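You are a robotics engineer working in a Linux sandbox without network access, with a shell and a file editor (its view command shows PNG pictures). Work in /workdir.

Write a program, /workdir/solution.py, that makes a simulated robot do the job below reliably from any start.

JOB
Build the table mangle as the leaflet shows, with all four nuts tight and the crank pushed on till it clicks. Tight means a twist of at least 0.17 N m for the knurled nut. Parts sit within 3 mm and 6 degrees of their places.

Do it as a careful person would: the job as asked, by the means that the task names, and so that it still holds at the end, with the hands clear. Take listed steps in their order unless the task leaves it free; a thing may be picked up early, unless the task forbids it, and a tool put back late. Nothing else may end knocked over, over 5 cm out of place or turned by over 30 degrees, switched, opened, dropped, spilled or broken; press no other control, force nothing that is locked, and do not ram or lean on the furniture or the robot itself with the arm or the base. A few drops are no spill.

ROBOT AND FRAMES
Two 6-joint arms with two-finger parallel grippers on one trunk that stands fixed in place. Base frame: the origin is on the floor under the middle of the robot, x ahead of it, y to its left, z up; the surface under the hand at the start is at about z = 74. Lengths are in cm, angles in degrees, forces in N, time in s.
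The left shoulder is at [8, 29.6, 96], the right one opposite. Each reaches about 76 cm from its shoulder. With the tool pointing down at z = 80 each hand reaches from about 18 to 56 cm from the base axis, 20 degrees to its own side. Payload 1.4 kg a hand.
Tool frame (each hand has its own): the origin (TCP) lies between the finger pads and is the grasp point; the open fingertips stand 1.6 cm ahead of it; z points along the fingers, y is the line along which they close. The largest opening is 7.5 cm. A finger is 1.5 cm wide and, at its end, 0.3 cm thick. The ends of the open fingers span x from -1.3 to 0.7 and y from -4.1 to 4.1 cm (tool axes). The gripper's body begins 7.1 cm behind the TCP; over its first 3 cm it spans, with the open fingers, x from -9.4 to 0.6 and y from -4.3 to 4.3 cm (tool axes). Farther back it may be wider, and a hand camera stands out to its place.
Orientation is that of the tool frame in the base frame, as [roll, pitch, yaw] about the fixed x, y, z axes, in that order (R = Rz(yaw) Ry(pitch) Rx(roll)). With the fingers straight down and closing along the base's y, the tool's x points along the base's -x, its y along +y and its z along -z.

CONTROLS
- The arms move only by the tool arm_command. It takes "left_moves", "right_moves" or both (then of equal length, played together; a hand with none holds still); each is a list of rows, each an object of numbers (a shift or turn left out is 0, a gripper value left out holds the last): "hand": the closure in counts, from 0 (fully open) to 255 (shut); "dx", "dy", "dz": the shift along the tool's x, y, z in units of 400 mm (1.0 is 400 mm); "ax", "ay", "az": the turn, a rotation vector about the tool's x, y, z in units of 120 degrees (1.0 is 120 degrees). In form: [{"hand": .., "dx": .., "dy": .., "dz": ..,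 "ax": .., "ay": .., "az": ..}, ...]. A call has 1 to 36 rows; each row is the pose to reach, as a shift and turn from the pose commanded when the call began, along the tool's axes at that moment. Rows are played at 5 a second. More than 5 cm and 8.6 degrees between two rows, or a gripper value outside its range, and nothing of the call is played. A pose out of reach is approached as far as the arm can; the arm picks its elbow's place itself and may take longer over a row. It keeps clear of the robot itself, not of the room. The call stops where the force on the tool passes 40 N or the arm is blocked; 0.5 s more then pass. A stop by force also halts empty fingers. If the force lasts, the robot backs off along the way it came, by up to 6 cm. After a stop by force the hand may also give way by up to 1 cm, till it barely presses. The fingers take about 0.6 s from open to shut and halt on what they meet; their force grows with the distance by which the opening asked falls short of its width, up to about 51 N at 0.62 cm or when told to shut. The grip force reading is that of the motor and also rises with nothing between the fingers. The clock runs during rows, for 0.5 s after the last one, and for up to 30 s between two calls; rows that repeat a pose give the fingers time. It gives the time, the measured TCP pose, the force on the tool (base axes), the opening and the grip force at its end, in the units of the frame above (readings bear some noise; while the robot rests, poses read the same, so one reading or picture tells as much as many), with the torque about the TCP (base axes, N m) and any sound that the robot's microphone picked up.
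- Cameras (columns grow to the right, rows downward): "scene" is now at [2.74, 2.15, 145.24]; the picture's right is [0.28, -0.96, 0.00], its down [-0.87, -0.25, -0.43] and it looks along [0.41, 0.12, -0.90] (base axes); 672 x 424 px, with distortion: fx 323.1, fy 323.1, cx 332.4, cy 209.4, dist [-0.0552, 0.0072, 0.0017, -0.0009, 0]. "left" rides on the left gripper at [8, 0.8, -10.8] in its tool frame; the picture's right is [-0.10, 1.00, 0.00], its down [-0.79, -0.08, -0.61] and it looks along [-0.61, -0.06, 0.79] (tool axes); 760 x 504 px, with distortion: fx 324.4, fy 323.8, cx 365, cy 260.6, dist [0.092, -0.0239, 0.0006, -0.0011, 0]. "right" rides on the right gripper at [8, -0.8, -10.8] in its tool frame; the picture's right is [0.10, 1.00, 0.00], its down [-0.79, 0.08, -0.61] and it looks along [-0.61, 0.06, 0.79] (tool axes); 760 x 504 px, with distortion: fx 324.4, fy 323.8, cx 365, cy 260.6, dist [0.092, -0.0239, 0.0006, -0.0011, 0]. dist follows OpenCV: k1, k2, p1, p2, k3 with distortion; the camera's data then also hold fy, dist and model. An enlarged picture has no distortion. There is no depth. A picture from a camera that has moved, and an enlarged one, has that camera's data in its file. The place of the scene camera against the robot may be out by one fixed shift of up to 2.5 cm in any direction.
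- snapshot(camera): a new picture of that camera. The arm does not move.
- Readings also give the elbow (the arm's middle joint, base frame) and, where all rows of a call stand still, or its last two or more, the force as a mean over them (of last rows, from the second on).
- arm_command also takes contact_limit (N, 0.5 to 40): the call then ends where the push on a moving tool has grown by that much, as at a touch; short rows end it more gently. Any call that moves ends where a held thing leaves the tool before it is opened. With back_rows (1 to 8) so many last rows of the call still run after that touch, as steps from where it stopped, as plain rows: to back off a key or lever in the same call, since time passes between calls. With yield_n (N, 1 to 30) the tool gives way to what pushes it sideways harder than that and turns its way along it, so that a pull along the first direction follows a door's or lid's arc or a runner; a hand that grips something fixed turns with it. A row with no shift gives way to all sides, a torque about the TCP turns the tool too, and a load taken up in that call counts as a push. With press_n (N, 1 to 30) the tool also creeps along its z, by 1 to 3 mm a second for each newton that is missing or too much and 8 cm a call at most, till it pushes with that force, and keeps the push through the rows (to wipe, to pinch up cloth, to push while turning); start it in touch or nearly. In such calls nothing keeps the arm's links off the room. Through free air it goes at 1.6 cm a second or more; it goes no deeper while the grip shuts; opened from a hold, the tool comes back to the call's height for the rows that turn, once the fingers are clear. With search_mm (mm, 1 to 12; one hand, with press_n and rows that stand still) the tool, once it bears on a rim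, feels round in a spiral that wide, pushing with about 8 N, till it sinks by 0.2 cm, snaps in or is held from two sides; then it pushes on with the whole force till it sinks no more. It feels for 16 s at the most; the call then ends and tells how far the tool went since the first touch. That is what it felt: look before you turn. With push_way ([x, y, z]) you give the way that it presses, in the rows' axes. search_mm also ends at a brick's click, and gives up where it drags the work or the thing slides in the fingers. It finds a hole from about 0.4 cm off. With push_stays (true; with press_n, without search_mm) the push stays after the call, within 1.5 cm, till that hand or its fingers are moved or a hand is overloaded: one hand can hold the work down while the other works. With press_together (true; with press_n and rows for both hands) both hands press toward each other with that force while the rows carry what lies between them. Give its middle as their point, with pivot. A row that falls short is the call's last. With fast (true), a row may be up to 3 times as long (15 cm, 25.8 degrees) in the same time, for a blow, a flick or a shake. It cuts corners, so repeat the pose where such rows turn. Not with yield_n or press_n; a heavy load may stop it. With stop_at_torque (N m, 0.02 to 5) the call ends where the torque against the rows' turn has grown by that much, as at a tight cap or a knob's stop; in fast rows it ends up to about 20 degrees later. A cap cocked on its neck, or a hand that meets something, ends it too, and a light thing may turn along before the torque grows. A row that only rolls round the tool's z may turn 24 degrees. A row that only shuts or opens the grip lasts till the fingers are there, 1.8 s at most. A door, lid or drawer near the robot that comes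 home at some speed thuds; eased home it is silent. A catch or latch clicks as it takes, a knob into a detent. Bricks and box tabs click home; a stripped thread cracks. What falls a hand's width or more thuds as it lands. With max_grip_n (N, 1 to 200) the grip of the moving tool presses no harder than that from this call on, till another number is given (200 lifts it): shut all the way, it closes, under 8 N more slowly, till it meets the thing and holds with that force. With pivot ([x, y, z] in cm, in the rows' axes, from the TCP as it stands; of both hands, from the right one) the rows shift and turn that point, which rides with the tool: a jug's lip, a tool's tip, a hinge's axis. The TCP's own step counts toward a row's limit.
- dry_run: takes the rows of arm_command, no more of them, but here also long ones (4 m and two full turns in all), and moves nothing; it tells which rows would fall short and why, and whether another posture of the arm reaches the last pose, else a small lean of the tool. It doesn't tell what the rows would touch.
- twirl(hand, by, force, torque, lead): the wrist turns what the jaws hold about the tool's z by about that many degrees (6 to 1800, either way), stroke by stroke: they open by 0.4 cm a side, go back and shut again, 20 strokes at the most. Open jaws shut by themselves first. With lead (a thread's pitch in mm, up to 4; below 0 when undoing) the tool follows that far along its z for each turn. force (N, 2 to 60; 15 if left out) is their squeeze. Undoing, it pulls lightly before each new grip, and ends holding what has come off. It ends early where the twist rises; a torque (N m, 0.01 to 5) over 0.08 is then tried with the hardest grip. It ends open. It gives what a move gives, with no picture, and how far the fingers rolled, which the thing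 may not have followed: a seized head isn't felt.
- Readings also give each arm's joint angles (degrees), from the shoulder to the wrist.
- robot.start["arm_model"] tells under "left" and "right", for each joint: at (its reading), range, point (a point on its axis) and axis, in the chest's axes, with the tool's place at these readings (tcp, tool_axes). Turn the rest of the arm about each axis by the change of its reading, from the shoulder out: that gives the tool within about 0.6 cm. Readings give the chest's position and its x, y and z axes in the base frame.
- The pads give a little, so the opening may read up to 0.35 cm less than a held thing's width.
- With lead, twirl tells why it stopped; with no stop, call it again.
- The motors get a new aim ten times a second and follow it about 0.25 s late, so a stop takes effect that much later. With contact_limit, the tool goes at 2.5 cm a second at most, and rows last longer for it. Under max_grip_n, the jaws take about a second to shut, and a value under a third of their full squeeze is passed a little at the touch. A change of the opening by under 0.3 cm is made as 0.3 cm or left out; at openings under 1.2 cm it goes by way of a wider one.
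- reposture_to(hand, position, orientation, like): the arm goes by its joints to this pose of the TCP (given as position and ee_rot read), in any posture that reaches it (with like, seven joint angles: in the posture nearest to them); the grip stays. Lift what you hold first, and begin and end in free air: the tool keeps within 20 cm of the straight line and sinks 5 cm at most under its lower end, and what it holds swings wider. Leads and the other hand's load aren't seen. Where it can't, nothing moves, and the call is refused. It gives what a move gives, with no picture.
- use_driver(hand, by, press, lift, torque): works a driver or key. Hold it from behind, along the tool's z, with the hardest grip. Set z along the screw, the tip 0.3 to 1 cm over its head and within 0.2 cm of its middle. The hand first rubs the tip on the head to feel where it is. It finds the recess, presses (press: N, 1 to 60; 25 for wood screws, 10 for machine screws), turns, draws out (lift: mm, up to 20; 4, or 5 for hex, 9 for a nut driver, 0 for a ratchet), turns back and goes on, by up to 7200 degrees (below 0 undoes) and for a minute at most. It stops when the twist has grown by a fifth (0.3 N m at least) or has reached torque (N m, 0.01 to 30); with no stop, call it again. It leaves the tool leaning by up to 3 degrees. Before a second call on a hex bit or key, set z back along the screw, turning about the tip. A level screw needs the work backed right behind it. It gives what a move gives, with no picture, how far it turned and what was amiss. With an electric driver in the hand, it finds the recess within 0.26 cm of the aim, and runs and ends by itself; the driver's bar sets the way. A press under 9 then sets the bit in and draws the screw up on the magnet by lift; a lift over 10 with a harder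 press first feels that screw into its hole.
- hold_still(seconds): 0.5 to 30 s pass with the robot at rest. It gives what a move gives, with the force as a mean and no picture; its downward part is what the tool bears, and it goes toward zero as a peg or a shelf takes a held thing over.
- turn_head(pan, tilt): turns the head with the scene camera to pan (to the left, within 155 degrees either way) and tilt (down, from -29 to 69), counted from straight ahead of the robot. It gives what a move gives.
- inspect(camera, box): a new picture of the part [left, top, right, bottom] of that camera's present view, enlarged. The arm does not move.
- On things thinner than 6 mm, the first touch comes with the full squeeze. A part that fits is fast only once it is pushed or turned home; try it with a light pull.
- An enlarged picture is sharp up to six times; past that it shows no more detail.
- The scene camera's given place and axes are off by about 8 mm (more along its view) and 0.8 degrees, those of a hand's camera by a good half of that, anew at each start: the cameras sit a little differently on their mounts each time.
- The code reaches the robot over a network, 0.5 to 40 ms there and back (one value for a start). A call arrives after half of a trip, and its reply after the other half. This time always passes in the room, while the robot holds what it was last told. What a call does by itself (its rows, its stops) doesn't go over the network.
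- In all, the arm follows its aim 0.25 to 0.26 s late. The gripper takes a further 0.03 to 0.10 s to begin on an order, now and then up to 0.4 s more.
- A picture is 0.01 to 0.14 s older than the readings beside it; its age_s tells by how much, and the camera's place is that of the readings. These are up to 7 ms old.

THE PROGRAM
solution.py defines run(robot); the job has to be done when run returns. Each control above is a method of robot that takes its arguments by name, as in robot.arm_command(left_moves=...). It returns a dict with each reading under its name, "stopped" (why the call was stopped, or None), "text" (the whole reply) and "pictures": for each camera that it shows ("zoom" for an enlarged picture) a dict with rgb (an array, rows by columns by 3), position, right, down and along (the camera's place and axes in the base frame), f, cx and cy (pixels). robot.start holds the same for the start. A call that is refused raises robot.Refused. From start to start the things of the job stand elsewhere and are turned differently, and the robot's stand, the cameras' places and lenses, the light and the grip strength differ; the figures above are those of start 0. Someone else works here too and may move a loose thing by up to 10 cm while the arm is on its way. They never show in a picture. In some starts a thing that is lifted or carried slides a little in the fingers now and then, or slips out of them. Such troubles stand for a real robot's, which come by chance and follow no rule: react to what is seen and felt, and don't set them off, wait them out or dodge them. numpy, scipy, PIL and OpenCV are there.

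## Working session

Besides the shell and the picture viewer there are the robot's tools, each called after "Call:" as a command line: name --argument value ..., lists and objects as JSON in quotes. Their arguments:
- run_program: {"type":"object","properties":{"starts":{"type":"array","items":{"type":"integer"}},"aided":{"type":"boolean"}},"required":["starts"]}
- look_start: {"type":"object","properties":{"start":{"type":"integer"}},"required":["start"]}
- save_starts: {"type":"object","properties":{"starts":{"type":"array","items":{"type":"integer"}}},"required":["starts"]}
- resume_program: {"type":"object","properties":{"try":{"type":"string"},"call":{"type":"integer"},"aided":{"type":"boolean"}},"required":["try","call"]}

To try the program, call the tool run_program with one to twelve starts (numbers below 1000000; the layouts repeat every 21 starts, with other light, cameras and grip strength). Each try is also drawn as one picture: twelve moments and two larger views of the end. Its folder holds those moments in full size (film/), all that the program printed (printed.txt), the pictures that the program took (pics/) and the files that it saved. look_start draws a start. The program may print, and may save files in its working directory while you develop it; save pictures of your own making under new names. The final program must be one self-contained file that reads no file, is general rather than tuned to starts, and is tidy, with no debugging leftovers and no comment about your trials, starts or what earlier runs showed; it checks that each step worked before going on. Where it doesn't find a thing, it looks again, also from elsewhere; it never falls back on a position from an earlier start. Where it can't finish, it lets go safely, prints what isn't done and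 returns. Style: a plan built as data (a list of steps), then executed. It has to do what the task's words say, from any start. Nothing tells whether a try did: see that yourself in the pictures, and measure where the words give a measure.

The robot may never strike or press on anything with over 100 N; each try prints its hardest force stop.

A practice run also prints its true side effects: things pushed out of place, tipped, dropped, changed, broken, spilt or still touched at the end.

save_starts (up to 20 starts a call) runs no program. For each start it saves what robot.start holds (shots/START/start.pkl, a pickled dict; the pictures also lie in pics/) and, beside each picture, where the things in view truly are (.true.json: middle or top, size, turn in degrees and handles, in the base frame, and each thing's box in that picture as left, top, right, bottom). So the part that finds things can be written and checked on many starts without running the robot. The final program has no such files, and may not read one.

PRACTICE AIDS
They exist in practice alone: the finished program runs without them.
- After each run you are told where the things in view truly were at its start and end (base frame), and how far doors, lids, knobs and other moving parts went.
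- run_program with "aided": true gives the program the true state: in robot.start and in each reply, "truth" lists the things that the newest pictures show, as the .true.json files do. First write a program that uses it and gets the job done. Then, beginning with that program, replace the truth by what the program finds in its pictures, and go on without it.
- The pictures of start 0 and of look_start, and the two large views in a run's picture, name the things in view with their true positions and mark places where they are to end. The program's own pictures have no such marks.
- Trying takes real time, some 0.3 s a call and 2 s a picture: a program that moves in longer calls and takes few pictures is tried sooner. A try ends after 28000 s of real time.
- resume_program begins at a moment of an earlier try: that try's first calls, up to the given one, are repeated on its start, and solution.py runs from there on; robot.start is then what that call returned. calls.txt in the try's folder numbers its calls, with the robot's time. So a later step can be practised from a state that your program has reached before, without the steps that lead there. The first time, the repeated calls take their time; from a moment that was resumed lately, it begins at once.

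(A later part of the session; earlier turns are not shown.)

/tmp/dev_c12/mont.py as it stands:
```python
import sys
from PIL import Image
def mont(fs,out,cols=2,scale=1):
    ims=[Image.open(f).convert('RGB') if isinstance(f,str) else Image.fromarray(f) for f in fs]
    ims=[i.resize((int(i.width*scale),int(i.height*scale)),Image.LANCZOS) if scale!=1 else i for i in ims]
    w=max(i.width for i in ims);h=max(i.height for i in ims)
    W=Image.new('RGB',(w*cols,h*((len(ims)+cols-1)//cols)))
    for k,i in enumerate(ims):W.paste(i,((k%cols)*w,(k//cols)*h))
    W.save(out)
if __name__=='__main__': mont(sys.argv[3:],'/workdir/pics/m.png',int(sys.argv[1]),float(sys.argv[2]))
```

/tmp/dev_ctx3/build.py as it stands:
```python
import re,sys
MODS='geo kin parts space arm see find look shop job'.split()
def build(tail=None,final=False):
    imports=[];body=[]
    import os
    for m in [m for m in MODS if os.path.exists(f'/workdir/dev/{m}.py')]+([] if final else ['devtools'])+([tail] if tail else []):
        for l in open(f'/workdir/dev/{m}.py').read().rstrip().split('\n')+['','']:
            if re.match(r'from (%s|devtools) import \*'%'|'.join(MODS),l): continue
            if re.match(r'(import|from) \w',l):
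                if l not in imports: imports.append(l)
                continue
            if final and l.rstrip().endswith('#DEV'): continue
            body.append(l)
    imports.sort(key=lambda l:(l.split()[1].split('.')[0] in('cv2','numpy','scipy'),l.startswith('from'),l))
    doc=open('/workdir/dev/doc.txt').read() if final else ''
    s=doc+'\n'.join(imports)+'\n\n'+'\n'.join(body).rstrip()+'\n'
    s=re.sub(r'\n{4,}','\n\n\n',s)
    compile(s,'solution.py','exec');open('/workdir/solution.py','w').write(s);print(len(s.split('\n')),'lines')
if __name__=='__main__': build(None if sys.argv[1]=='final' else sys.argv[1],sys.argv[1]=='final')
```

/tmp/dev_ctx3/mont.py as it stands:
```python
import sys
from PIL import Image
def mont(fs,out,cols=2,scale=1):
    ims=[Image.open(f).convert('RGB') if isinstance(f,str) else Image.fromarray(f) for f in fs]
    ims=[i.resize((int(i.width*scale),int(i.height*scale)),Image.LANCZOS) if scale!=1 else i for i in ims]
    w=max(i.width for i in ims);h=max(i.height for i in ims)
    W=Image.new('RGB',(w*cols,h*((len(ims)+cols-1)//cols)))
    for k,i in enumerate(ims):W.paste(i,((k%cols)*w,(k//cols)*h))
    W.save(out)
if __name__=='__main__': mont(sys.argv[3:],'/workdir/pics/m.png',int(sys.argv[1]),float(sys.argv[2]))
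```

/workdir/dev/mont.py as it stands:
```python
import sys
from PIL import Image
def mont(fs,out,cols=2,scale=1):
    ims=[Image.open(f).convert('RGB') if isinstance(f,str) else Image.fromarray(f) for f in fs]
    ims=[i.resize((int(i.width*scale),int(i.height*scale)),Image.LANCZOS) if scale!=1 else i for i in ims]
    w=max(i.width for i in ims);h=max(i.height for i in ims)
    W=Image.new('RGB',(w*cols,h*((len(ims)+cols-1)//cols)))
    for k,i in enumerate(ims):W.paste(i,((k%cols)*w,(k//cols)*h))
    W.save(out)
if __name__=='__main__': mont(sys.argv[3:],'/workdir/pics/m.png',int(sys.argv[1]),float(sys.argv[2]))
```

```bash
cd /workdir/dev; cat job.py
```

```text
from move import *
from contextlib import suppress

# ---------------------------------------------------------------- the plan

class Step:
    """Something to do with a part: its place in the frame, the way that it comes from, and how far out along it it enters.

    A part is let go at one of its release lengths, with the fingers opened by spare, in any of its free turns.
    It goes in straight, unless it has a path: motions, each with a level force."""

    def __init__(self, action, kind, place, entry, way=UP, releases=(0.,), spare=1., path=(), turns=(np.eye(4),),
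                 leeway=(0.6, 0.5, 5.)):
        self.action, self.kind, self.place, self.entry, self.way = action, kind, place, entry, np.array(way, float)
        self.releases, self.spare, self.path, self.turns, self.leeway = releases, spare, path, turns, leeway

    def home(self, place):
        """The part's right place, in the turn that is nearest to some pose."""
        if len(self.turns) > 1:
            return self.place @ turn_x(heading(place[1:3, 1]))
        return self.kind.nearest(self.place, place)

    def seats(self, place):
        """The poses in which a part may have come to sit: anywhere on its way in, beside its pin, or canted if it is large."""
        home, shape = self.home(place), self.kind.shape
        lengths = np.arange(-THREAD * (self.kind is NUT), self.entry + 0.5, 0.3)
        seats = [shift(*self.way * length) @ home @ turn for length in lengths for turn in self.turns]
        if self.kind in PINNED:
            seats += [shift(x, y) @ seats[0] for x, y in np.vstack([circle(1.1, n=12), circle(1.6, n=16)])]
        if not self.kind.small and len(self.turns) == 1:
            seats += [raised(home, length / 2) @ turn(sign * math.degrees(length / 2 / half)) for length in lengths[1:] for sign in (1, -1)
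                      for turn, half in ((turn_y, shape.hi[0]), (turn_x, shape.hi[1])) if length < 0.4 * half]
        if self.path:
            seats += [shift(x, y) @ seat for seat in seats if 0.25 < seat[2, 3] - home[2, 3] < 0.65
                      for x, y in np.vstack([circle(0.5, n=8), circle(1., n=8)])]
        return seats

    def misfit(self, place):
        """How far a pose stands out along the way in, lies beside it, and is tilted."""
        home = self.home(place)
        shifts = apply(place, self.kind.shape.corners) - apply(home, self.kind.shape.corners)
        return (shifts @ self.way).max(), np.linalg.norm(np.cross(shifts.mean(0), self.way)), gap(place, home)[1]


ENDS = (CHEEK, -CHEEK)
STUDS = [(x, y) for x in ENDS for y in (STUD, -STUD)]
DRIVE_AXIS, TOP_AXIS, NUT_SEAT, THREAD = 8.2, 13.15, 20.12, 0.6
CRANK_PLACE, HUB_END, HANDLE, HANDLE_RADIUS = shift(15.1, 0, DRIVE_AXIS), (2.92, 0, 0), (6.5, 0, -5.7), 1.45
SHAFT_TIP, HUB_TIP, FLOAT = 14.4, 18.25, 0.18
# The pan goes between its ribs with one corner first, is pushed against the end rib, then against the side rib, and laid flat.
PAN_CORNER = shift(10, -2.75, BASE_TOP)
ROCKING = [(PAN_CORNER @ shift(x, y, z) @ turn_y(pitch) @ turn_x(roll) @ inv(PAN_CORNER), force) for x, y, z, pitch, roll, *force in
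           [(-0.55, 0.65, 0.85, 4, 10.5, 0, 0), (-0.55, 0.65, -0.15, 4, 10.5, 0, 0), (0, 0.65, -0.2, 3.5, 10.5, 3.5, 0),
            (0, 0.65, 0.22, 3, 10.5, 3.5, 0), (0, 0.65, 0.05, 0, 10.5, 3.5, 0), (0, 0, -0.05, 0, 10, 2.5, -4), (0, 0, 0.27, 0, 9, 2.5, -4),
            (0, 0, 0.12, 0, 0, 2.5, -4), (0, 0, -0.2, 0, 0, 1, -2), (0, 0, -0.2, 0, 0, 0, 0)]]
PLAN = [Step('set_up', FRAME, np.eye(4), 0.),
        Step('fit', PAN, shift(z=BASE_TOP), 0.56, path=ROCKING, leeway=(0.26, 0.3, 3.5)),
        *[Step('fit', WOOD, shift(x, 0, SLOT_FLOOR), 10.65, releases=(7., 7.7, 8.4, 9.1)) for x in ENDS],
        Step('fit', DRIVE_ROLLER, shift(z=DRIVE_AXIS), 8.85),
        Step('fit', TOP_ROLLER, shift(z=TOP_AXIS), 3.9),
        Step('turn', FRAME, np.eye(4), 0.),
        *[Step('fit', BRASS, shift(x, 0, 13.5), 2.75, releases=(0.8, 1.4)) for x in ENDS],
        *[Step('fit', SPRING, shift(x, 0, 16.5), 1.2, spare=0.8, leeway=(0.7, 0.6, 10.)) for x in ENDS],
        Step('fit', RAIL, shift(z=SPACER_TOP), 2.1),
        *[step for x, y in STUDS for step in (Step('fit', NUT, shift(x, y, NUT_SEAT + THREAD), 0.7, releases=(0.1,), leeway=(0.55, 0.3, 8.)),
                                              Step('tighten', NUT, shift(x, y, NUT_SEAT), THREAD, spare=1.1))],
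        *[Step('fit', BOARD, shift(0, y, BRACKET_TOP), 1.5, releases=(0., 0.7), spare=0.7, leeway=(0.45, 0.5, 5.))
          for y in (BOARD_PEG, -BOARD_PEG)],
        Step('fit', CRANK, CRANK_PLACE, 2.1, way=(1, 0, 0), releases=(0.5,), turns=ABOUT_X, leeway=(1.7, 0.5, 8.)),
        Step('click', CRANK, CRANK_PLACE, 2.1, way=(1, 0, 0), turns=ABOUT_X),
        Step('centre', DRIVE_ROLLER, shift(z=DRIVE_AXIS), 0.),
        Step('hang', CRANK, CRANK_PLACE, 0.)]
PRESSED, PINNED = (WOOD, BRASS, DRIVE_ROLLER, TOP_ROLLER, RAIL, BOARD), (SPRING, NUT)
HOVER, BRINK, PECK, WIGGLE, POKE_RUN_UP, UNFIT = 1.2, 0.35, 0.14, 1.2, 4., 30.
PECKS = [[(0, 0)], [(0, 0), (-1, 0), (1, 0), (-2, 0), (2, 0)], [(0, -1), (0, 1), (-3, 0), (3, 0)], [(-1, -1), (1, 1), (-1, 1), (1, -1)],
         [(-4, 0), (4, 0), (0, -2), (0, 2)]]
PITCH, LEAST_STROKE, LONGEST_STROKE = 0.1, 60., 112.5
RUNNING_GRIP, SEATING_TWIST, TIGHT_TWIST, LEAST_TWIST = 25., 0.18, 0.36, 0.28


def step_for(kind):
    """The first step that deals with a part of some kind."""
    return next(step for step in PLAN if step.kind is kind)


# ---------------------------------------------------------------- fitting the parts

class Fitter(Mover):
    """Fits parts into the frame."""

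    def gauge(self, arm, first):
        """Measures the frame and the held part in the same pictures."""
        thing = arm.held
        thing.T = arm.T @ arm.in_hand
        views = [self.pictured(arm, thing, 2.5)] + ([arm.look()] if thing.kind.small else [])
        if not any(self.see_held(arm, views, slide) for slide in (0.12, 0.5, 1.2)[first:]):
            raise Trouble(f'the {thing.kind.name} is not to be made out in the fingers')
        side = self.side_view(thing)
        if self.see_frame(views, 0.4 if first else 0.12, side, arm) < 0.25:
            raise Astray('the frame is not where it was')
        if first and side and not thing.kind.small:
            self.see_held(arm, views + side, 0.4)
            self.see_frame(views, 0.12, side, arm)

    def on_way(self, arm, step, place, length):
        """The pose of the tool with its part some length out from its place."""
        return self.frame.T @ shift(*step.way * length) @ place @ inv(arm.in_hand)

    def length_out(self, arm, step, place):
        return step.way @ (inv(self.frame.T) @ arm.T @ arm.in_hand - place)[:3, 3]

    def approach(self, arm, step, place):
        """Carries the held part to where its way in begins, far enough out for the errors of the map."""
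        lengths = step.entry + HOVER + np.arange(0, 6.1, 0.75)
        q, room = arm.joints(np.array([self.on_way(arm, step, place, length) for length in lengths]))
        relief, load = self.relief(), apply(arm.in_hand, step.kind.skin)
        clear = np.mean([arm.free(q, relief, arm.opening, margin, load, shy=False) for margin in (0., 0.3, 0.6, 1.2)], 0)
        self.go(arm, self.on_way(arm, step, place, lengths[np.argmax(np.minimum(1, clear + lengths / 100) * (room > 4))]))

    def align(self, arm, step, place, release):
        """Brings the held part to the brink of its way in, till the pictures ask for no more change."""
        length, first = max(step.entry + HOVER, self.length_out(arm, step, place)), None
        for _ in range(6):
            before = self.on_way(arm, step, place, length)
            if first:
                self.set_frame(first[0])
                arm.in_hand = first[1]
            self.gauge(arm, not first)
            distance, angle = gap(before @ arm.in_hand, self.on_way(arm, step, place, length) @ arm.in_hand)
            change = distance + math.radians(angle) * step.kind.shape.radius
            trace('align', step.kind.name, length, change, untwist(inv(self.frame.T @ place) @ arm.held.T) * UNITS, 'sag', arm.sag * UNITS)  #DEV
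            if not first:
                self.check_room(arm, step, place, release)
            elif change < 0.15:
                break
            if change > 0.6:
                arm.reach(self.on_way(arm, step, place, length), 0.5)
            if not first and length < step.entry + HOVER + 1.6:
                first = self.frame.T, arm.in_hand
            length = step.entry + (BRINK if first else HOVER)
            arm.reach(self.on_way(arm, step, place, length), 0.3 if first else 0.8)

    def lower(self, arm, step, place, release):
        """Takes the held part along its way to where it is let go. Returns whether it got there."""
        if step.path:
            for motion, force in step.path:
                if arm.push(self.frame.T @ motion @ place @ inv(twist(arm.sag) @ arm.in_hand), self.frame.T[:3, :2] @ force):
                    return False
                trace('rock', untwist(inv(self.frame.T @ step.place) @ arm.T @ arm.in_hand @ inv(place) @ step.place) * UNITS, np.array(arm['wrist_force']) @ self.frame.T[:3, :3])  #DEV
            trace('rocked', untwist(inv(self.frame.T @ place) @ arm.T @ arm.in_hand) * UNITS, np.array(arm['wrist_force']))  #DEV
            return self.length_out(arm, step, place) < 0.6
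        length, end = step.entry + BRINK, release - 0.12
        while length > end:
            length = max(end, length - (0.9 if length > step.entry - 1 or length < 2 else 2.))
            arm.feel(self.on_way(arm, step, place, length), 0.2 if length > step.entry - 1 else 0.4, 22.)
            trace('lower', length, untwist(inv(self.frame.T @ place) @ arm.T @ arm.in_hand) * UNITS, np.array(arm['wrist_force']))  #DEV
            if self.length_out(arm, step, place) > length + 0.25 and not self.is_in(arm, step, place, release):
                return False
        return True

    def is_in(self, arm, step, place, release):
        """Whether the held part is at the end of its way, as far as the arm's readings tell."""
        return self.length_out(arm, step, place) < release + min(0.5, (step.entry - release) / 2)

    def check_room(self, arm, step, place, release):
        """Raises Trouble if the hand would meet the frame on the way in, as the part lies in the fingers."""
        motions = [shift(*step.way * length) for length in np.arange(release, step.entry + 1, 0.7)] + [motion for motion, _ in step.path]
        room = min(FRAME.shape.distance(apply(motion @ place @ inv(arm.in_hand), hand(arm.opening)[2])).min() for motion in motions)
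        trace('room', room)  #DEV
        if room < 0:
            raise Trouble(f'the {step.kind.name} lies badly in the fingers')

    def insert(self, arm, step, place, release):
        """Puts the held part in; where it catches, draws it back and tries a little to one side."""
        self.approach(arm, step, place)
        for pecks in PECKS:
            self.check_grip(arm)
            self.align(arm, step, place, release)
            sideways = unit(np.cross(step.way, (arm.held.centre - (arm.T @ arm.mount)[:3, 3]) @ self.frame.T[:3, :3]))
            for a, b in [(0, 0)] if step.path else pecks:
                aim = shift(*PECK * (a * np.cross(sideways, step.way) + b * sideways)) @ place
                if a or b:
                    arm.reach(self.on_way(arm, step, aim, step.entry + BRINK), 0.3)
                if self.lower(arm, step, aim, release):
                    with suppress(Trouble):
                        self.gauge(arm, False)
                    trace('in?', untwist(inv(self.frame.T @ place) @ arm.T @ arm.in_hand) * UNITS)  #DEV
                    if self.is_in(arm, step, place, release):
                        return
                arm.reach(self.on_way(arm, step, aim, step.entry + HOVER), 0.6)
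        raise Trouble(f'the {step.kind.name} does not go in')

    def try_pin(self, arm, step):
        """Makes sure that a held nut or spring sits round its pin: it does not follow the hand to either side."""
        aim, start, gone = arm.aim, arm.T, 0.
        for side in (1, -1):
            arm.move([aim @ shift(y=side * WIGGLE)] * 2, 0.6)
            gone = max(gone, abs((inv(start) @ arm.T)[1, 3]))
            trace('wiggle', step.kind.name, untwist(inv(start) @ arm.T) * UNITS, np.array(arm['wrist_force']))  #DEV
        arm.move([aim] * 2, 0.6)
        if gone > 0.7 * WIGGLE:
            raise Trouble(f'the {step.kind.name} has missed its pin')

    def try_stud(self, arm, step, place):
        """Makes sure that a held nut bears on the thread of its stud."""
        arm.glide([raised(arm.aim, -0.65)] * 2, 0.2, contact_limit=16.)
        trace('stud', self.length_out(arm, step, place), np.array(arm['wrist_force']))  #DEV
        if self.length_out(arm, step, place) < -0.45:
            raise Trouble('the nut has missed its stud')
        arm.move(arm.T @ inv(twist(arm.sag)))

    def see_fitted(self, arm, thing, step):
        """Measures where a part has come to sit. Returns the score of the fit and the pose in the frame's coordinates."""
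        views, corners = [arm.look()], thing.shape.corners
        if thing.kind.small:
            views.append(self.pictured(arm, thing, 2.))
        if thing.kind is PAN:
            views += [arm.look(apply(thing.T, corners[corners[:, 0] * end > 0]), 2.5) for end in (1, -1)]
        side = self.side_view(thing)
        if self.see_frame(views, 0.3, side, arm, thing) < 0.25:
            raise Astray('the frame is not where it was')
        starts, turning = list(self.frame.T @ step.seats(thing.place)), len(step.turns) > 1
        hold = stiffness(0.2, (10. if turning else 2., 2., 2.))
        score, T, _ = best_fit(views + side, thing.shape, starts, hold, 0.3 if turning else 0.1, self.cover(thing), 6, 0.04)
        if score < 0.4 and not thing.kind.small and not turning:
            starts = [self.frame.T @ shift(x, y, z) @ step.home(thing.place) @ turn_z(yaw) @ turn_x(roll) for x in (-0.7, 0, 0.7)
                      for y in np.arange(-3, 3.1, 0.6) for z in (0.4, step.entry) for yaw in (-5, 0, 5) for roll in (-7, 0, 7)]
            score, T, _ = best_fit(views + side, thing.shape, starts, stiffness(0.6, 5.), 0.3, self.cover(thing), 8, 0.04)
        if thing.kind is PAN:
            hold = stiffness((0.1, 0.1, 0.03), (0.2, 0.1, 0.6))
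            flat = best_fit(views + side, thing.shape, [self.frame.T @ step.home(thing.place)], hold, 0.07, self.cover(thing), fine=0.04)
            trace('pan', score, flat[0], untwist(inv(self.frame.T @ step.home(inv(self.frame.T) @ T)) @ T) * UNITS)  #DEV
            score, T = flat[:2] if flat[0] > score - 0.04 else (score, T)
        trace('fitted', thing.kind.name, score, untwist(inv(self.frame.T @ step.home(inv(self.frame.T) @ T)) @ T) * UNITS, view=views[-1], items=[(thing.shape, T)])  #DEV
        return score, inv(self.frame.T) @ T

    def assign(self, thing, place):
< truncated lines 238-297 >
...licked)  #DEV
            force, gone = force + 2.5 * (off @ way < gone + 0.1), off @ way
            if arm.clicked != clicked or force > most or gone > depth - 0.05 or np.linalg.norm(np.cross(off, way)) > 1.2:
                break
            if arm.push(self.frame.T @ shift(*way * min(gone + 0.25, depth)) @ T, force * direction):
                break
        arm.push(arm.T, 0 * UP)
        arm.move(self.frame.T @ shift(*-way * POKE_RUN_UP) @ T, 1.)
        arm.settle()

    def adjust(self, measure, leeway, most):
        """Pokes at the assembly till a measure, which gives the spot, the way and the distance to go, is within some leeway."""
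        extra, last = 0., None
        for _ in range(5):
            spot, way, distance = measure()
            if distance < leeway:
                return
            extra, last = extra + 0.15 if last is not None and last @ way > 0 else 0., way
            self.poke(spot, way, most, distance + extra)
        raise Trouble('a part does not stay where it is pushed')

    def crank_cost(self):
        """How hard it will be to fit the crank, press it home and let it hang, as the frame stands."""
        step, relief = step_for(CRANK), self.relief(*[t for t in self.of_kind(*PARTS) if t not in self.assembly])
        costs = [UNFIT, self.poke_for(apply(CRANK_PLACE, HUB_END), -step.way, relief)[0],
                 min(10, self.poke_for((-SHAFT_TIP, 0, DRIVE_AXIS), step.way, relief)[0] / 2)]
        with suppress(NoGrip):
            costs[0] = cheapest(list(self.stations(step, relief)))[0].costs.min()
        clear = self.relief(*self.of_kind(*PARTS)).clear(apply(self.frame.T @ CRANK_PLACE @ np.array(ABOUT_X), CRANK.skin), 0.5, 0)
        trace('crank end', level(self.frame.T), np.array(costs), clear.mean())  #DEV
        return min(UNFIT, sum(costs) + 3 * (not clear.all()) + UNFIT * (not clear[0]))

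    def set_up(self, step):
        """Puts the frame within reach, and lets its x point to the end at which the crank is better fitted."""
        self.place_frame()
        rollers, poses, costs = self.find(DRIVE_ROLLER), self.frame.T @ HALF_TURN, []
        for T in poses:
            self.set_frame(T)
            cost = UNFIT
            with suppress(NoGrip):
                cost = self.legs_for(rollers, list(self.stations(step_for(DRIVE_ROLLER), self.relief(*self.of_kind(*PARTS[1:])))))[3]
            costs.append(min(cost, UNFIT) + self.crank_cost())
            trace('roller end', cost, costs[-1])  #DEV
        self.set_frame(poses[np.argmin(costs)])

    def turn(self, step):
        """Moves the frame again if the crank is out of reach; with the rollers off their cradle there is more room."""
        if self.crank_cost() >= UNFIT:
            self.place_frame()

    def click(self, step):
        """Presses the crank home."""
        crank = self.fitted_before(step)
        if not self.left.clicked:
            self.poke(apply(crank.place, HUB_END), -step.way, 30.)
        self.verify(None, crank, PLAN[PLAN.index(step) - 1])
        if not self.left.clicked:
            raise Trouble('the crank does not click')

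    def crank_swing(self):
        """Where, which way and how far the crank's handle has to be pushed to hang straight down."""
        step = step_for(CRANK)
        crank = self.fitted(step)
        score, place = self.see_fitted(self.look_at(crank), crank, step)
        if score < 0.35:
            raise Trouble('the crank is not to be made out')
        self.assign(crank, place)
        angle = heading(place[1:3, 1])
        way = turn_x(angle - np.clip(angle, -30, 30) / 2)[:3, 1] * -np.sign(angle)
        trace('swing', angle)  #DEV
        return apply(place, HANDLE) - HANDLE_RADIUS * way, way, math.radians(min(30, abs(angle))) * -HANDLE[2]

    def hang(self, step):
        """Turns the crank till it hangs straight down."""
        self.adjust(self.crank_swing, 0.4, 12.)

    def end_float(self):
        """Where, which way and how far the roller that has slid most along its axis has to be pushed back."""
        steps, floats = [step_for(DRIVE_ROLLER), step_for(TOP_ROLLER)], []
        tips = np.vstack([apply(self.frame.T @ step.place, ring(circle(0.6), 0, -SHAFT_TIP - 0.3)[::3]) for step in steps])
        arm = self.visit(tips, 16, 24) or self.left
        views = [arm.look(tips, 3.), arm.look()]
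        if self.see_frame(views, 0.4, self.side_view(), arm) < 0.25:
            raise Astray('the frame is not where it was')
        for step in steps:
            starts = [self.frame.T @ shift(x) @ step.place for x in np.arange(-0.45, 0.46, 0.15)]
            score, T, _ = best_fit(views[:1], SHAFT_END, starts, stiffness((0.3, 0.05, 0.05), 0.1), 0.06, self.cover(self.fitted(step)), 4, 0.035)
            trace('float', score, (inv(self.frame.T) @ T)[:3, 3], view=views[0], items=[(SHAFT_END, T)])  #DEV
            if score < 0.35:
                raise Trouble(f'the end of the {step.kind.name} is not to be made out')
            floats.append((inv(self.frame.T) @ T)[0, 3])
        k = int(abs(floats[0]) < FLOAT)
        tip = -SHAFT_TIP if floats[k] < 0 else (HUB_TIP, SHAFT_TIP)[k]
        return apply(steps[k].place, (tip + floats[k], 0, 0)), np.array([-np.sign(floats[k]), 0, 0]), abs(floats[k])

    def centre(self, step):
        """Pushes the rollers back to the middle, from where the push on the crank has slid them."""
        self.adjust(self.end_float, FLOAT, 20.)

    def stations(self, step, relief):
        """The poses at which the part of a step may be let go, each with its release length."""
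        stations, F = {}, self.frame.T
        for k, release in enumerate(step.releases):
            motions = [shift(*step.way * length) for length in np.linspace(0, step.entry + HOVER - release, 4)]
            motions += [raised(motion, 0.8) for motion, _ in step.path]
            if step.action == 'tighten':
                motions += [shift(z=length) @ step.place @ turn_z(-angle) @ inv(step.place)
                            for length in (0, step.entry) for angle in np.linspace(0, LEAST_STROKE, 3)]
            for turn in step.turns:
                T = F @ shift(*step.way * release) @ step.place @ turn
                stations[Station(step.kind, T, self.arms, relief, F @ motions @ inv(F), step.spare, k)] = release
        return stations

    def find(self, kind, place=None):
        """The loose things of some kind; what is missing is looked for first.

        If none is on the table, the next try looks whether one has dropped into some place of the frame."""
        self.take_stock([kind])
        loose = [t for t in self.of_kind(kind) if t.place is None]
        if not loose:
            self.seen[:], self.ghosts = False, []
            if place is not None and self.last_place is not None:
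                self.things.append(Thing(kind, None))
                self.assign(self.things[-1], place)
            raise Trouble(f'no {kind.name} is to be seen')
        return [t for t in loose if self.in_frame(t)] or loose

    def fit(self, step):
        """Fetches a part, puts it in its place, lets go and checks how it sits."""
        arm, thing = None, self.fitted(step)
        if thing is None:
            things = self.find(step.kind, step.place)
            stations = self.stations(step, self.relief(*things))
            arm, station, T = self.fetch(things, list(stations))
            thing, place = arm.held, shift(*-step.way * stations[station]) @ inv(self.frame.T) @ T
            self.left.clicked = self.right.clicked = False
            self.insert(arm, step, place, stations[station])
            if step.kind in PINNED:
                self.try_pin(arm, step)
            if step.kind is NUT:
                self.try_stud(arm, step, place)
            arm.open(arm.width + step.spare)
            arm.held = None
            self.assign(thing, place)
            arm.withdraw(raised(arm.aim, 3))
        self.verify(arm, thing, step)

    def fitted(self, step):
        """The part that has been put in the place of a step, or None."""
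        placed = [t for t in self.of_kind(step.kind) if t.place is not None]
        return next((t for t in placed if np.linalg.norm((t.place - step.place)[:2, 3]) < 2.5), None)

    def fitted_before(self, step):
        """The part that the step before has fitted; that step is done again if the part has come loose."""
        if self.fitted(step) is None:
            self.fit(PLAN[PLAN.index(step) - 1])
        return self.fitted(step)

    def stroke_angles(self, arm, step, place, relief):
        """The angles about its stud through which a nut can be turned in one stroke."""
        angles = np.arange(-LONGEST_STROKE, LONGEST_STROKE + 1, 7.5)
        q, room = arm.joints(np.array([[self.on_way(arm, step, place @ turn_z(-a), length) for a in angles] for length in (0, step.entry)]))
        ok = ((room > 4) & arm.free(q, relief, arm.width + step.spare, shy=False)).all(0)
        ok |= (angles >= 0) & (angles <= LEAST_STROKE)
        stretch = np.cumsum(~ok)
        angles = angles[ok & (stretch == stretch[len(angles) // 2])]
        return angles[np.abs(angles - np.median(angles) - 1) <= LONGEST_STROKE / 2 + 3.7]

    def see_nut(self, arm, nut, step, length, careful=False):
        """Measures how far a nut on its stud stands over its seat."""
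        views = [self.pictured(arm, nut, 3.5)]
        side = self.side_view(nut) if careful else []
        self.see_frame(views + [arm.look()] if careful else views, 0.3 if careful else 0.1, side, arm)
        views += side
        starts = [self.frame.T @ shift(z=length + dz) @ step.place for dz in np.arange(-0.6, 0.61, 0.2)]
        score, T, _ = best_fit(views, nut.shape, starts, stiffness((0.005, 0.005, 0.3), 0.2), 0.07, self.cover(nut), 3, 0.035)
        length = (inv(self.frame.T @ step.place) @ T)[2, 3]
        trace('nut', score, length, view=views[0], items=[(nut.shape, T)])  #DEV
        if score < 0.4:
            arm.withdraw(raised(arm.aim, 3))
            self.verify(None, nut, PLAN[PLAN.index(step) - 1])
            raise Trouble('the nut is not to be made out on its stud')
        self.assign(nut, shift(z=max(length, 0)) @ step.place)
        return length

    def try_twist(self, arm, poses):
        """Turns a nut by small steps with the hardest grip till it resists as a tight one. Returns the greatest twist."""
        arm.close()
        twists = []
        for T in between(poses[0], poses[4], 1., 2.5):
            arm.move([T] * 2)
            twists.append(arm['torque'][2])
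            if twists[-1] > TIGHT_TWIST or len(twists) > 3 and max(twists) < SEATING_TWIST:
                break
        trace('twists', np.array(twists))  #DEV
        return np.mean(sorted(twists)[-2:])

    def tighten(self, step):
        """Runs a nut down its stud stroke by stroke, and turns it tight."""
        nut = self.fitted_before(step)
        relief = self.relief(nut)
        station, k, turn, g = cheapest(list(self.stations(step, relief)))
        arm, place = self.arms[k], step.place @ NUT.turns[turn]
        arm.in_hand, arm.width = inv(NUT.grips[g]), NUT.widths[g]
        angles, opening = self.stroke_angles(arm, step, place, relief), arm.width + step.spare
        self.go(arm, self.on_way(arm, step, place, step.entry + HOVER + 0.6), opening)
        length = self.see_nut(arm, nut, step, (nut.place - step.place)[2, 3], True)
        arm.reach(self.on_way(arm, step, place, length))
        arm.sweep_through([self.on_way(arm, step, place @ turn_z(-a), length) for a in angles[angles <= 0][::-1]])
        seated, advance = False, PITCH * np.ptp(angles) / 360
        for count in range(int(2 * THREAD / advance)):
            if count % 5 == 0 or seated:
                length = self.see_nut(arm, nut, step, length)
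            poses = [self.on_way(arm, step, place @ turn_z(-a), max(0, length) - 0.04) for a in angles]
            if gap(arm.aim, poses[0])[0] > 0.08:
                arm.move(poses[0])
            if (seated or length < -0.12) and self.try_twist(arm, poses) > LEAST_TWIST and length < 0.22:
                arm.move(arm.T)
                arm.open(opening)
                arm.withdraw(raised(arm.aim, 3))
                return
            now = int(np.argmin([gap(T, arm.aim)[1] for T in poses]))
            seated = arm.sweep_through(poses[now:], 255, max_grip_n=RUNNING_GRIP, stop_at_torque=SEATING_TWIST)
            trace('stroke', length, untwist(inv(poses[-1]) @ arm.T) * UNITS, np.array(arm['wrist_force']), arm['torque'][2], arm['width'])  #DEV
            now = int(np.argmin([gap(T, arm.aim)[1] for T in poses]))
            arm.sweep_through(poses[now::-1], closure_for(opening))
            length -= advance
        raise Trouble('the nut does not come tight')

    def recover(self, trouble):
        """Gets the hands clear and empty after a trouble."""
        for arm in self.arms:
            if arm.held:
                with suppress(Trouble):
                    self.check_grip(arm)
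            arm.back_off(self.relief())
            if arm.held:
                arm.shunned.append(arm.destination)
                self.put_down(arm)
        if isinstance(trouble, Astray):
            self.refind_frame()
            self.follow_frame(self.look_at(self.frame), 1.5)

    def persist(self, action, *arguments, tries=24):
        """Does something, and begins it again after each trouble."""
        last = None
        for _ in range(tries):
            try:
                if last:
                    self.recover(last)
                return action(*arguments)
            except Exception as trouble:
                trace('TROUBLE', trouble if isinstance(trouble, Trouble) else traceback.format_exc())  #DEV
                last = trouble
        raise Trouble(last)

    def prepare(self):
        """Maps the table, and learns the errors of the arms and their cameras."""
        self.persist(self.map_table, tries=3)
        for arm, count in zip(self.arms, (9, 7)):
            arm.find_mount()
            self.persist(self.calibrate, arm, count, tries=3)
            self.persist(self.park, arm)
        self.persist(self.survey)
        self.persist(self.sweep, PARTS)

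    def clear_hands(self):
        """Lets go of everything safely, and takes the hands away from the work."""
        with suppress(Trouble):
            self.persist(self.recover, None, tries=3)
        for arm in self.arms:
            with suppress(Trouble):
                self.persist(self.park, arm, 60, tries=3)


def run(robot):
    fitter, steps = Fitter(robot), list(PLAN)
    try:
        fitter.prepare()
        while steps:
            fitter.persist(getattr(fitter, steps[0].action), steps[0])
            steps.pop(0)
    except Trouble as trouble:
        print(f'Gave up: {trouble}. Not done: ' + ', '.join(f'{step.action} ({step.kind.name})' for step in steps) + '.')
    else:
        print('The mangle is built.')
    fitter.clear_hands()
```

```bash
cd /workdir/dev; sed -n 236,298p job.py; cat ../L; cat build.py; cat e11.py
```

```text
    def assign(self, thing, place):
        thing.place, thing.T = place, self.frame.T @ place

    def look_at(self, thing):
        """Brings a hand's camera to where it has a good view of a fitted part. Returns the arm."""
        return self.visit(apply(thing.T, thing.kind.skin[::1 + len(thing.kind.skin) // 20]), 16, 26) or self.left

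    def verify(self, arm, thing, step):
        """Checks that a part sits in its place, and presses it down if it has stuck on its way there.

        Otherwise the part counts as loose again, and Trouble is raised."""
        misfits = []
        for attempt in range(3):
            arm = arm if arm and not attempt and thing.kind is not PAN else self.look_at(thing)
            score, place = self.see_fitted(arm, thing, step)
            trace('verify', score, step.misfit(place))  #DEV
            misfits += [step.misfit(place)] * bool(score > 0.4)
            if score > 0.4 and np.less([misfits[-1], np.median(misfits, 0)], step.leeway).all():
                self.assign(thing, place if thing.kind is CRANK else step.home(place))
                return
            if attempt == 1 and score > 0.4 and thing.kind in PRESSED:
                self.assign(thing, place)
                top = np.r_[apply(place, thing.shape.centre)[:2], apply(place, thing.shape.corners)[:, 2].max()]
                with suppress(NoGrip):
                    self.poke(top, -step.way, 7.)
                    misfits.clear()
        thing.place, thing.T = None, self.frame.T @ place
        if score < 0.4:
            self.lose(thing, arm)
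        raise Trouble(f'the {thing.kind.name} does not sit in its place')

    def poke_for(self, spot, way, relief, n=12000):
        """The cost, the arm and the tool's pose that suit best to press on a spot with the shut fingertips.

        The spot, the way of the push and the pose are given in the frame's coordinates."""
        F, options = self.frame.T, []
        pointing = unit(way + 0.7 * self.rng.normal(size=(n, 3)))
        poses = fingertip_poses(np.array(spot), pointing[pointing @ way > 0], self.rng)
        for arm in self.arms:
            T = poses[arm.joints(F @ poses)[1] > 6][:500]
            q, room = arm.joints(np.array([F @ shift(*-way * length) @ T for length in np.linspace(0.8, POKE_RUN_UP, 3)]))
            ok = (room.min(0) > 4) & arm.free(q, relief, 0, 0.3, shy=False).all(0)
            give = np.abs(arm.strain(F @ T[ok], F[:3, :3] @ way * 25)).max(-1, initial=0)
            cost = give / 5 + 0.2 * np.maximum(0, 6 + give - room[:, ok].min(0)) + 2 * (1 - T[ok, :3, 2] @ way)
            options += [(c, arm, U) for c, U in zip(cost, T[ok])]
        return min(options, key=lambda o: o[0], default=(np.inf, None, None))

    def poke(self, spot, way, most, depth=2.):
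        """Presses on a spot of the assembly harder and harder, till something clicks or the fingertips have gone some depth."""
        cost, arm, T = self.poke_for(spot, way, self.relief())
        if arm is None:
            raise NoGrip('no hand gets to where it has to press')
        trace('poke', arm.side, cost, T[:3, 2], T[:3, 0], depth)  #DEV
        self.go(arm, self.frame.T @ shift(*-way * POKE_RUN_UP) @ T, 0.)
        self.see_frame([arm.look()], 0.5)
        arm.reach(self.frame.T @ shift(*-way) @ T)
        direction, clicked, force, gone = self.frame.T[:3, :3] @ way, arm.clicked, 0., -1.
        arm.feel(self.frame.T @ T)
        for _ in range(30):
            off = (inv(self.frame.T) @ arm.T - T)[:3, 3]
            trace('poked', force, -direction @ arm['wrist_force'], off, gap(self.frame.T @ T, arm.T)[1], arm.clicked)  #DEV
            force, gone = force + 2.5 * (off @ way < gone + 0.1), off @ way
#!/bin/bash
# L run-pattern from to [exclude-regex]
cd /workdir; d=$(ls -d runs/$1|tail -1); awk -v a=${2:-0} -v b=${3:-99999} '{n=substr($1,2)+0; if ($1 ~ /^c[0-9]+$/) on=(n>=a&&n<=b); if(on) print}' $d/log.txt | grep -v -e ' large ' -e ' sight ' | grep -E -v "${4:-XXXX}" | sed 's/-0\.00/0/g; s/0\.00/0/g; s/ 0\./ ./g; s/-0\./-./g; s/\[0\./[./g; s/wooden bearing/wood/; s/brass bearing/brass/; s/knurled nut/nut/; s/sag .*//' | cut -c1-${W:-170}
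import re,sys
MODS='geo kin parts space arm see find look shop move job'.split()
def build(tail=None,final=False):
    imports=[];body=[]
    import os
    for m in [m for m in MODS if os.path.exists(f'/workdir/dev/{m}.py')]+([] if final else ['devtools'])+([tail] if tail else []):
        for l in open(f'/workdir/dev/{m}.py').read().rstrip().split('\n')+['','']:
            if re.match(r'from (%s|devtools) import \*'%'|'.join(MODS),l): continue
            if re.match(r'(import|from) \w',l):
                if l not in imports: imports.append(l)
                continue
            if final and l.rstrip().endswith('#DEV'): continue
            body.append(l)
    imports.sort(key=lambda l:(l.split()[1].split('.')[0] in('cv2','numpy','scipy'),l.startswith('from'),l))
    doc=open('/workdir/dev/doc.txt').read() if final else ''
    s=doc+'\n'.join(imports)+'\n\n'+'\n'.join(body).rstrip()+'\n'
    s=re.sub(r'\n{4,}','\n\n\n',s)
    compile(s,'solution.py','exec');open('/workdir/solution.py','w').write(s);print(len(s.split('\n')),'lines')
if __name__=='__main__': build(None if sys.argv[1]=='final' else sys.argv[1],sys.argv[1]=='final')
from devtools import *
@guarded
def run(robot):
    shop=Fitter(robot);DEV['shop']=shop
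    shop.prepare();save_state(shop,'map')
    do_steps(shop,robot,range(len(PLAN)),9)
    shop.clear_hands()
    if robot.truth: truth(robot,'')
```

```bash
cd /workdir; W=170 ./L 052_start81 1241 1400 ' (sided|room|rest|side|missing|frame|rock) ' | head -70
```

```text
c1241 STATE 17 t=2112 real=3376 cpu=299 MB=617
c1241 STEP 18 fit nut
c1241 nudge nut .58 right [-2.83 2.83 0] [1.54 -1.44 1.34] [.08 -.22 -.97] False
c1246 refine nut .67 [1.07 .39 -.05] .65 #365
c1246 collar False .82
c1246 confirm nut .63 1.00 knurled nut .59 .19
c1246 collar False .83
c1250 nudged [-3.19 2.99 -.24] [1.20 -.30 -.50]
c1254 small knu .67
c1254 TROUBLE no grip is to be had on the nut
c1254 nudge nut .82 left [-3.86 -1.04 0] [1.96 .95 .88] [.20 -.42 -.89] False
c1261 refine nut .68 [-1.08 -.48 0] .24 #367
c1261 collar False .80
c1261 confirm nut .72 1.00 knurled nut .73 .12
c1261 collar False .76
c1265 nudged [-4.42 -1.16 .14] [4.90 -2.20 -2.40]
c1269 small knu .72
c1269 TROUBLE no grip is to be had on the nut
c1270 nudge nut .56 right [-3.46 2.00 0] [2.69 -1.59 1.06] [-.15 .20 -.97] False
c1278 refine nut .68 [.41 .12 0] .09 #369
c1278 collar False .41
c1278 confirm nut .63 1.00 knurled nut .64 .06
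c1278 collar False .38
c1282 nudged [-3.97 2.20 -.17] [.70 0 -.10]
c1286 small knu .65
c1286 TROUBLE no grip is to be had on the nut
c1286 nudge nut .81 right [-3.86 -1.04 0] [1.94 .38 1.01] [-.09 .44 -.89] False
c1290 refine nut .72 [.23 -.12 -.01] .06 #371
c1290 collar False .44
c1290 confirm nut .71 1.00 knurled nut .72 .06
c1290 collar False .45
c1294 nudged [-4.24 -1.02 .02] [4.40 1.20 -1.20]
c1298 small knu .77
c1298 TROUBLE no grip is to be had on the nut
c1298 nudge nut .88 right [-3.86 1.04 0] [2.85 -.90 1.03] [.20 .38 -.90] False
c1298 TROUBLE no free way for the right arm
c1298 nudge nut 1.28 right [-3.86 1.04 0] [2.67 -.90 1.47] [-.37 .45 -.81] False
c1298 TROUBLE no free way for the right arm
c1298 nudge nut 1.11 right [-3.86 1.04 0] [2.66 -1.17 1.28] [.08 .57 -.82] False
c1298 TROUBLE no free way for the right arm
c1298 nudge nut .96 right [-3.86 1.04 0] [2.21 -.94 1.50] [.17 .56 -.81] False
c1301 refine nut .73 [-.04 -.01 .01] .37 #373
c1301 collar False .72
c1301 confirm nut .76 1.00 knurled nut .76 .02
c1301 collar False .72
c1305 nudged [-4.32 1.09 -.69] [1.10 -.10 .80]
c1309 small knu .78
c1309 TROUBLE no grip is to be had on the nut
c1310 nudge nut 1.58 right [3.86 -1.04 0] [-2.39 .12 1.70] [.46 .59 -.66] False
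c1314 refine nut .69 [-.04 -.21 .01] .12 #375
c1314 confirm nut .72 .73 knurled nut .73 .03
c1318 nudged [4.52 -.96 -.43] [-.70 .30 1.90]
c1322 small knu .80
c1322 TROUBLE no grip is to be had on the nut
c1322 FAILED 18 no grip is to be had on the nut
c1324 Traceback (most recent call last):
  File "solution.py", line 3411, in run
    try: f(robot)
         ~^^^^^^^
  File "solution.py", line 3462, in run
    do_steps(shop,robot,range(len(PLAN)),9)
    ~~~~~~~~^^^^^^^^^^^^^^^^^^^^^^^^^^^^^^^
  File "solution.py", line 3454, in do_steps
    if robot.truth and i: truth(robot,PLAN[i].kind.name,*['roller','crank']*(i>20))
                          ~~~~~^^^^^^^^^^^^^^^^^^^^^^^^^^^^^^^^^^^^^^^^^^^^^^^^^^^^
  File "solution.py", line 3426, in truth
    t=robot.snapshot(camera='scene')['truth'] if fresh else robot.truth;F=[x for x in t if x['name']=='mangle frame'][0];c=np.array(F['centre'])-(0,0,10.7)
                                                                          ~~~~~~~~~~~~~~~~~~~~~~~~~~~~~~~~~~~~~~~~~~~^^^
IndexError: list index out of range
```

```bash
cd /workdir/dev; export PYTHONPATH=.:$PYTHONPATH; cat u1.py; rm -f ../pics/m.png; python3 mont.py 3 0.8 ../runs/052_start81/dbg/{365,369,373}.jpg ../runs/052_start51/dbg/{428,431}.jpg ../runs/052_start63/dbg/467.jpg; cat devtools.py
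```

```text
import builtins
from h1 import *
class R: start={}
def st(path):
    shop=load_state(path,R)
    for a in shop.arms: a.reply={a.side+'_width':7.5}
    return shop
def rec(run):
    return pickle.load(open('/workdir/runs/'+run+'/rec.pkl','rb'))
def why(arm,q,relief,opening=7.5,margin=0.):
    T,balls=arm.pose(q),chain(arm.side,q)[1];_,fp,bp=hand(opening)
    def sl(X,r,ab=None): return float((X[...,2]-(r if ab is None else ab)-relief.under(X,r)).min())
    mine=np.concatenate([balls,apply(T,HAND_BALLS)],-2)
    return dict(f=sl(apply(T,fp),.1+margin),b=sl(balls,4.2+min(margin,1)),h=sl(apply(T,bp),.35+margin+min(margin,.25),.3+margin),lim=np.minimum(q-RANGES[:,0],RANGES[:,1]-q).min(),shy=np.linalg.norm(mine[:,None]-arm.other.balls(),axis=-1).min())
from job import *
import pickle,time,os,traceback,io,json
np.set_printoptions(precision=2,suppress=True,linewidth=200)
UNITS=np.array([1,1,1,57.3,57.3,57.3])
DEV=dict(log=None,n=0,calls=0,t0=time.time(),robot=None)
def overlay(view,items):
    img=view.rgb.copy()
    for sh,T in items:
        t=Trace(view,sh,T,.1,in_sight(view,sh,T,(),700))
        for u,c in zip(t.uv,t.contour): cv2.circle(img,tuple(int(a) for a in np.round(u*16)),10,(0,255,0) if c else (0,255,255),-1,cv2.LINE_AA,4)
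    return img
def trace(*a,view=None,items=()):
    if DEV['log'] is None: DEV['log']=open('log.txt','w');os.makedirs('dbg',exist_ok=True)
    def f(x):
        if isinstance(x,(float,np.floating)): return '%.2f'%x
        if isinstance(x,tuple): return '('+' '.join(map(f,x))+')'
        if isinstance(x,np.ndarray) and x.ndim==1: return '['+' '.join('%.2f'%v for v in x)+']'
        return str(x)
    s='c%d %s'%(DEV['calls'],' '.join(map(f,a)))
    if view is not None:
        DEV['n']+=1;s+=' #%d'%DEV['n'];cv2.imwrite('dbg/%03d.jpg'%DEV['n'],overlay(view,items)[...,::-1],[1,85])
        pickle.dump(dict(call=getattr(view,'call',None),T=view.T,f=view.f,c=view.c,tool=getattr(view,'tool',None),width=getattr(view,'width',None),items=[T for _,T in items],text=s),open('dbg/%03d.pkl'%DEV['n'],'wb'))
    print(s,file=DEV['log'],flush=True)
class Counted:
    def __init__(s,r): s._r=r;s.start=r.start;s.Refused=r.Refused;s.truth={}
    def __getattr__(s,name):
        f=getattr(s._r,name)
        def g(**k):
            r=f(**k);DEV['calls']+=1;s.last=r
            if r.get('truth'): s.truth=r['truth']
            if r.get('stopped') or name in('twirl',) or any(w in r.get('text','') for w in('sound','click','thud','crack','heard','short','reach','clear','itself')): trace('REPLY',name,{a:b for a,b in k.items() if 'moves' not in a},' | '.join(l for l in r['text'].split('\n') if not l.startswith(('left_','right_','chest','head','truth','left joints','right joints')))[:600])
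            return r
        return g
_look=Arm.look
def _look2(self,*a,**k):
    v=_look(self,*a,**k);v.call=DEV['calls'];v.width=self.opening;return v
Arm.look=_look2
NAMES={'mangle frame':FRAME,'coil spring':SPRING,'wide peg board':PEG_BOARD,**{k.name:k for k in PARTS}}
def from_truth(t):
    k=NAMES[t['name']];c=np.array(t['centre'])
    R=turn_z(t['yaw']-90) if 'roller' in k.name else turn_z(t['yaw'])
    return Thing(k,shift(*c)@R@shift(*-k.shape.centre))
class _P(pickle.Pickler):
    def persistent_id(s,o):
        if isinstance(o,Kind): return ('kind',o.name)
        if isinstance(o,Counted): return ('robot',0)
        if isinstance(o,Shape):
            for k in PARTS+FIXTURES:
                if k.shape is o: return ('shape',k.name)
        if isinstance(o,type) and o.__module__==Shop.__module__: return ('class',o.__name__)
        if isinstance(o,dict) and 'pictures' in o and 'text' in o: return ('reply',0)
def save_state(shop,tag):
    shop.left.take_reply(shop.robot.hold_still(seconds=0.5))
    with open('state_%s.pkl'%tag,'wb') as f:
        _P(f).dump((DEV['calls'],shop))
    trace('STATE',tag,'t=%.0f'%shop.left.reply['t'],'real=%.0f'%(time.time()-DEV['t0']),'cpu=%.0f'%time.process_time(),'MB=%d'%(__import__('resource').getrusage(0).ru_maxrss/1024))
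def load_state(path,robot):
    class U(pickle.Unpickler):
        def persistent_load(s,p):
            K={k.name:k for k in PARTS+FIXTURES}
            return {'kind':lambda:K[p[1]],'shape':lambda:K[p[1]].shape,'robot':lambda:robot,'class':lambda:globals()[p[1]],'reply':lambda:robot.start}[p[0]]()
    DEV['calls'],shop=U(open('/workdir/runs/'+path,'rb')).load();shop.__class__=Fitter;DEV['shop']=shop
    shop.ghosts=getattr(shop,'ghosts',[]);shop.dropped=getattr(shop,'dropped',False);shop.frame_in_scene=getattr(shop,'frame_in_scene',np.eye(4))
    for a in shop.arms: a.shunned=getattr(a,'shunned',[]);a.clicked=getattr(a,'clicked',False);a.measured=reading_pose(robot.start,a.side) if a.side+'_position' in robot.start else a.measured
    if len(shop.left.errors)!=len(ERROR_MEAN):
        for a in shop.arms: a.errors=ERROR_MEAN*ERROR_SIGNS[a.side]
        shop.carry(fit_errors(shop.arms,shop.sightings))
    return shop
def upright(shop):
    for t in shop.of_kind(WOOD):
        if t.T[2,2]<-.5: t.T=WOOD.turned_over(t.T)
REC=[]
_play=Arm.play
def _play2(self,commands,*a,**k):
    r=_play(self,commands,*a,**k)
    REC.append((DEV['calls'],self.side,np.array(commands[-1]),self.measured,np.array(self['wrist_force']),np.array(self['torque']),self['width'],r))
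    return r
Arm.play=_play2
def guarded(f):
    def run(robot):
        robot=Counted(robot)
        try: f(robot)
        except Exception: trace(traceback.format_exc())
        pickle.dump(REC,open('rec.pkl','wb'));trace('END real=%.0f'%(time.time()-DEV['t0']))
    return run
def dbg_view(run,n):
    import glob
    d=glob.glob('/workdir/runs/%03d_*'%run)[0];m=pickle.load(open(d+'/dbg/%03d.pkl'%n,'rb'))
    js=[(f,json.load(open(f))) for f in sorted(glob.glob(d+'/pics/*_zoom.json'))]
    ref=cv2.imread(d+'/dbg/%03d.jpg'%n).astype(float)
    c=[(np.abs(cv2.imread(f[:-4]+'png')-ref).mean(),f,j) for f,j in js if abs(j['f']-m['f'])<.6 and abs(j['cx']-m['c'][0])<.6 and abs(j['cy']-m['c'][1])<.6]
    _,f,j=min(c,key=lambda x:x[0]);v=View(dict(j,rgb=cv2.imread(f[:-4]+'png')[...,::-1]),m['T'])
    v.tool,v.items,v.width,v.file=m['tool'],m['items'],m['width'],f
    if v.tool is not None: v.cover=[(hand(v.width)[0],v.tool,.12)]
    return v
def truth(robot,*names,fresh=True):
    t=robot.snapshot(camera='scene')['truth'] if fresh else robot.truth;F=[x for x in t if x['name']=='mangle frame'][0];c=np.array(F['centre'])-(0,0,10.7)
    yaw=F['yaw'] if 'shop' not in DEV or abs(wrap(F['yaw']-level(DEV['shop'].frame.T)[2]))<90 else F['yaw']+180
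    for x in t:
        if any(n in x['name'] for n in names):
            p=apply(turn_z(-yaw),np.array(x['centre'])-c)
            if abs(p[1])<11 and abs(p[0])<26: trace('  TRUE',x['name'],p,wrap(x['yaw']-yaw),'tilt',x.get('tilt'),np.array(x.get('foot_top_z',[74,74]))-74)
def frame_truth(shop,T):
    if not shop.robot.truth: return []
    F=[x for x in shop.robot.snapshot(camera='scene')['truth'] if x['name']=='mangle frame'][0];c=apply(T,FRAME.shape.centre)
    return ['TRUE',np.array(F['centre'])-c,(F['yaw']-level(T)[2]+90)%180-90,'tilt',F.get('tilt')]
_gauge=Fitter.gauge
def _gauge2(self,arm,first):
    _gauge(self,arm,first);t=self.robot.truth;th=arm.held
    F=[x for x in t if x['name']=='mangle frame'] if t else []
    c=[x for x in t if NAMES.get(x['name']) is th.kind] if F else []
    if c:
        F=F[0];yaw=F['yaw']+180*(abs(wrap(F['yaw']-level(self.frame.T)[2]))>90);mine=apply(inv(self.frame.T),th.centre)
        e=min([mine-apply(turn_z(-yaw),np.array(x['centre'])-F['centre']+(0,0,10.7)) for x in c],key=np.linalg.norm);trace('  ERR',th.kind.name,e,'tilt',np.degrees(np.arccos(abs(th.T[2,2]))),[x.get('tilt') for x in c])
Fitter.gauge=_gauge2
def do_steps(shop,robot,steps,tries=4):
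    for i in steps:
        trace('STEP',i,PLAN[i].action,PLAN[i].kind.name)
        try: shop.persist(getattr(shop,PLAN[i].action),PLAN[i],tries=tries)
        except Exception as e:
            trace('FAILED',i,traceback.format_exc() if not isinstance(e,Trouble) else e)
            try: shop.recover(e)
            except Exception: trace(traceback.format_exc())
            if i<6: raise
        if robot.truth and i: truth(robot,PLAN[i].kind.name,*['roller','crank']*(i>20))
        save_state(shop,str(i))
```

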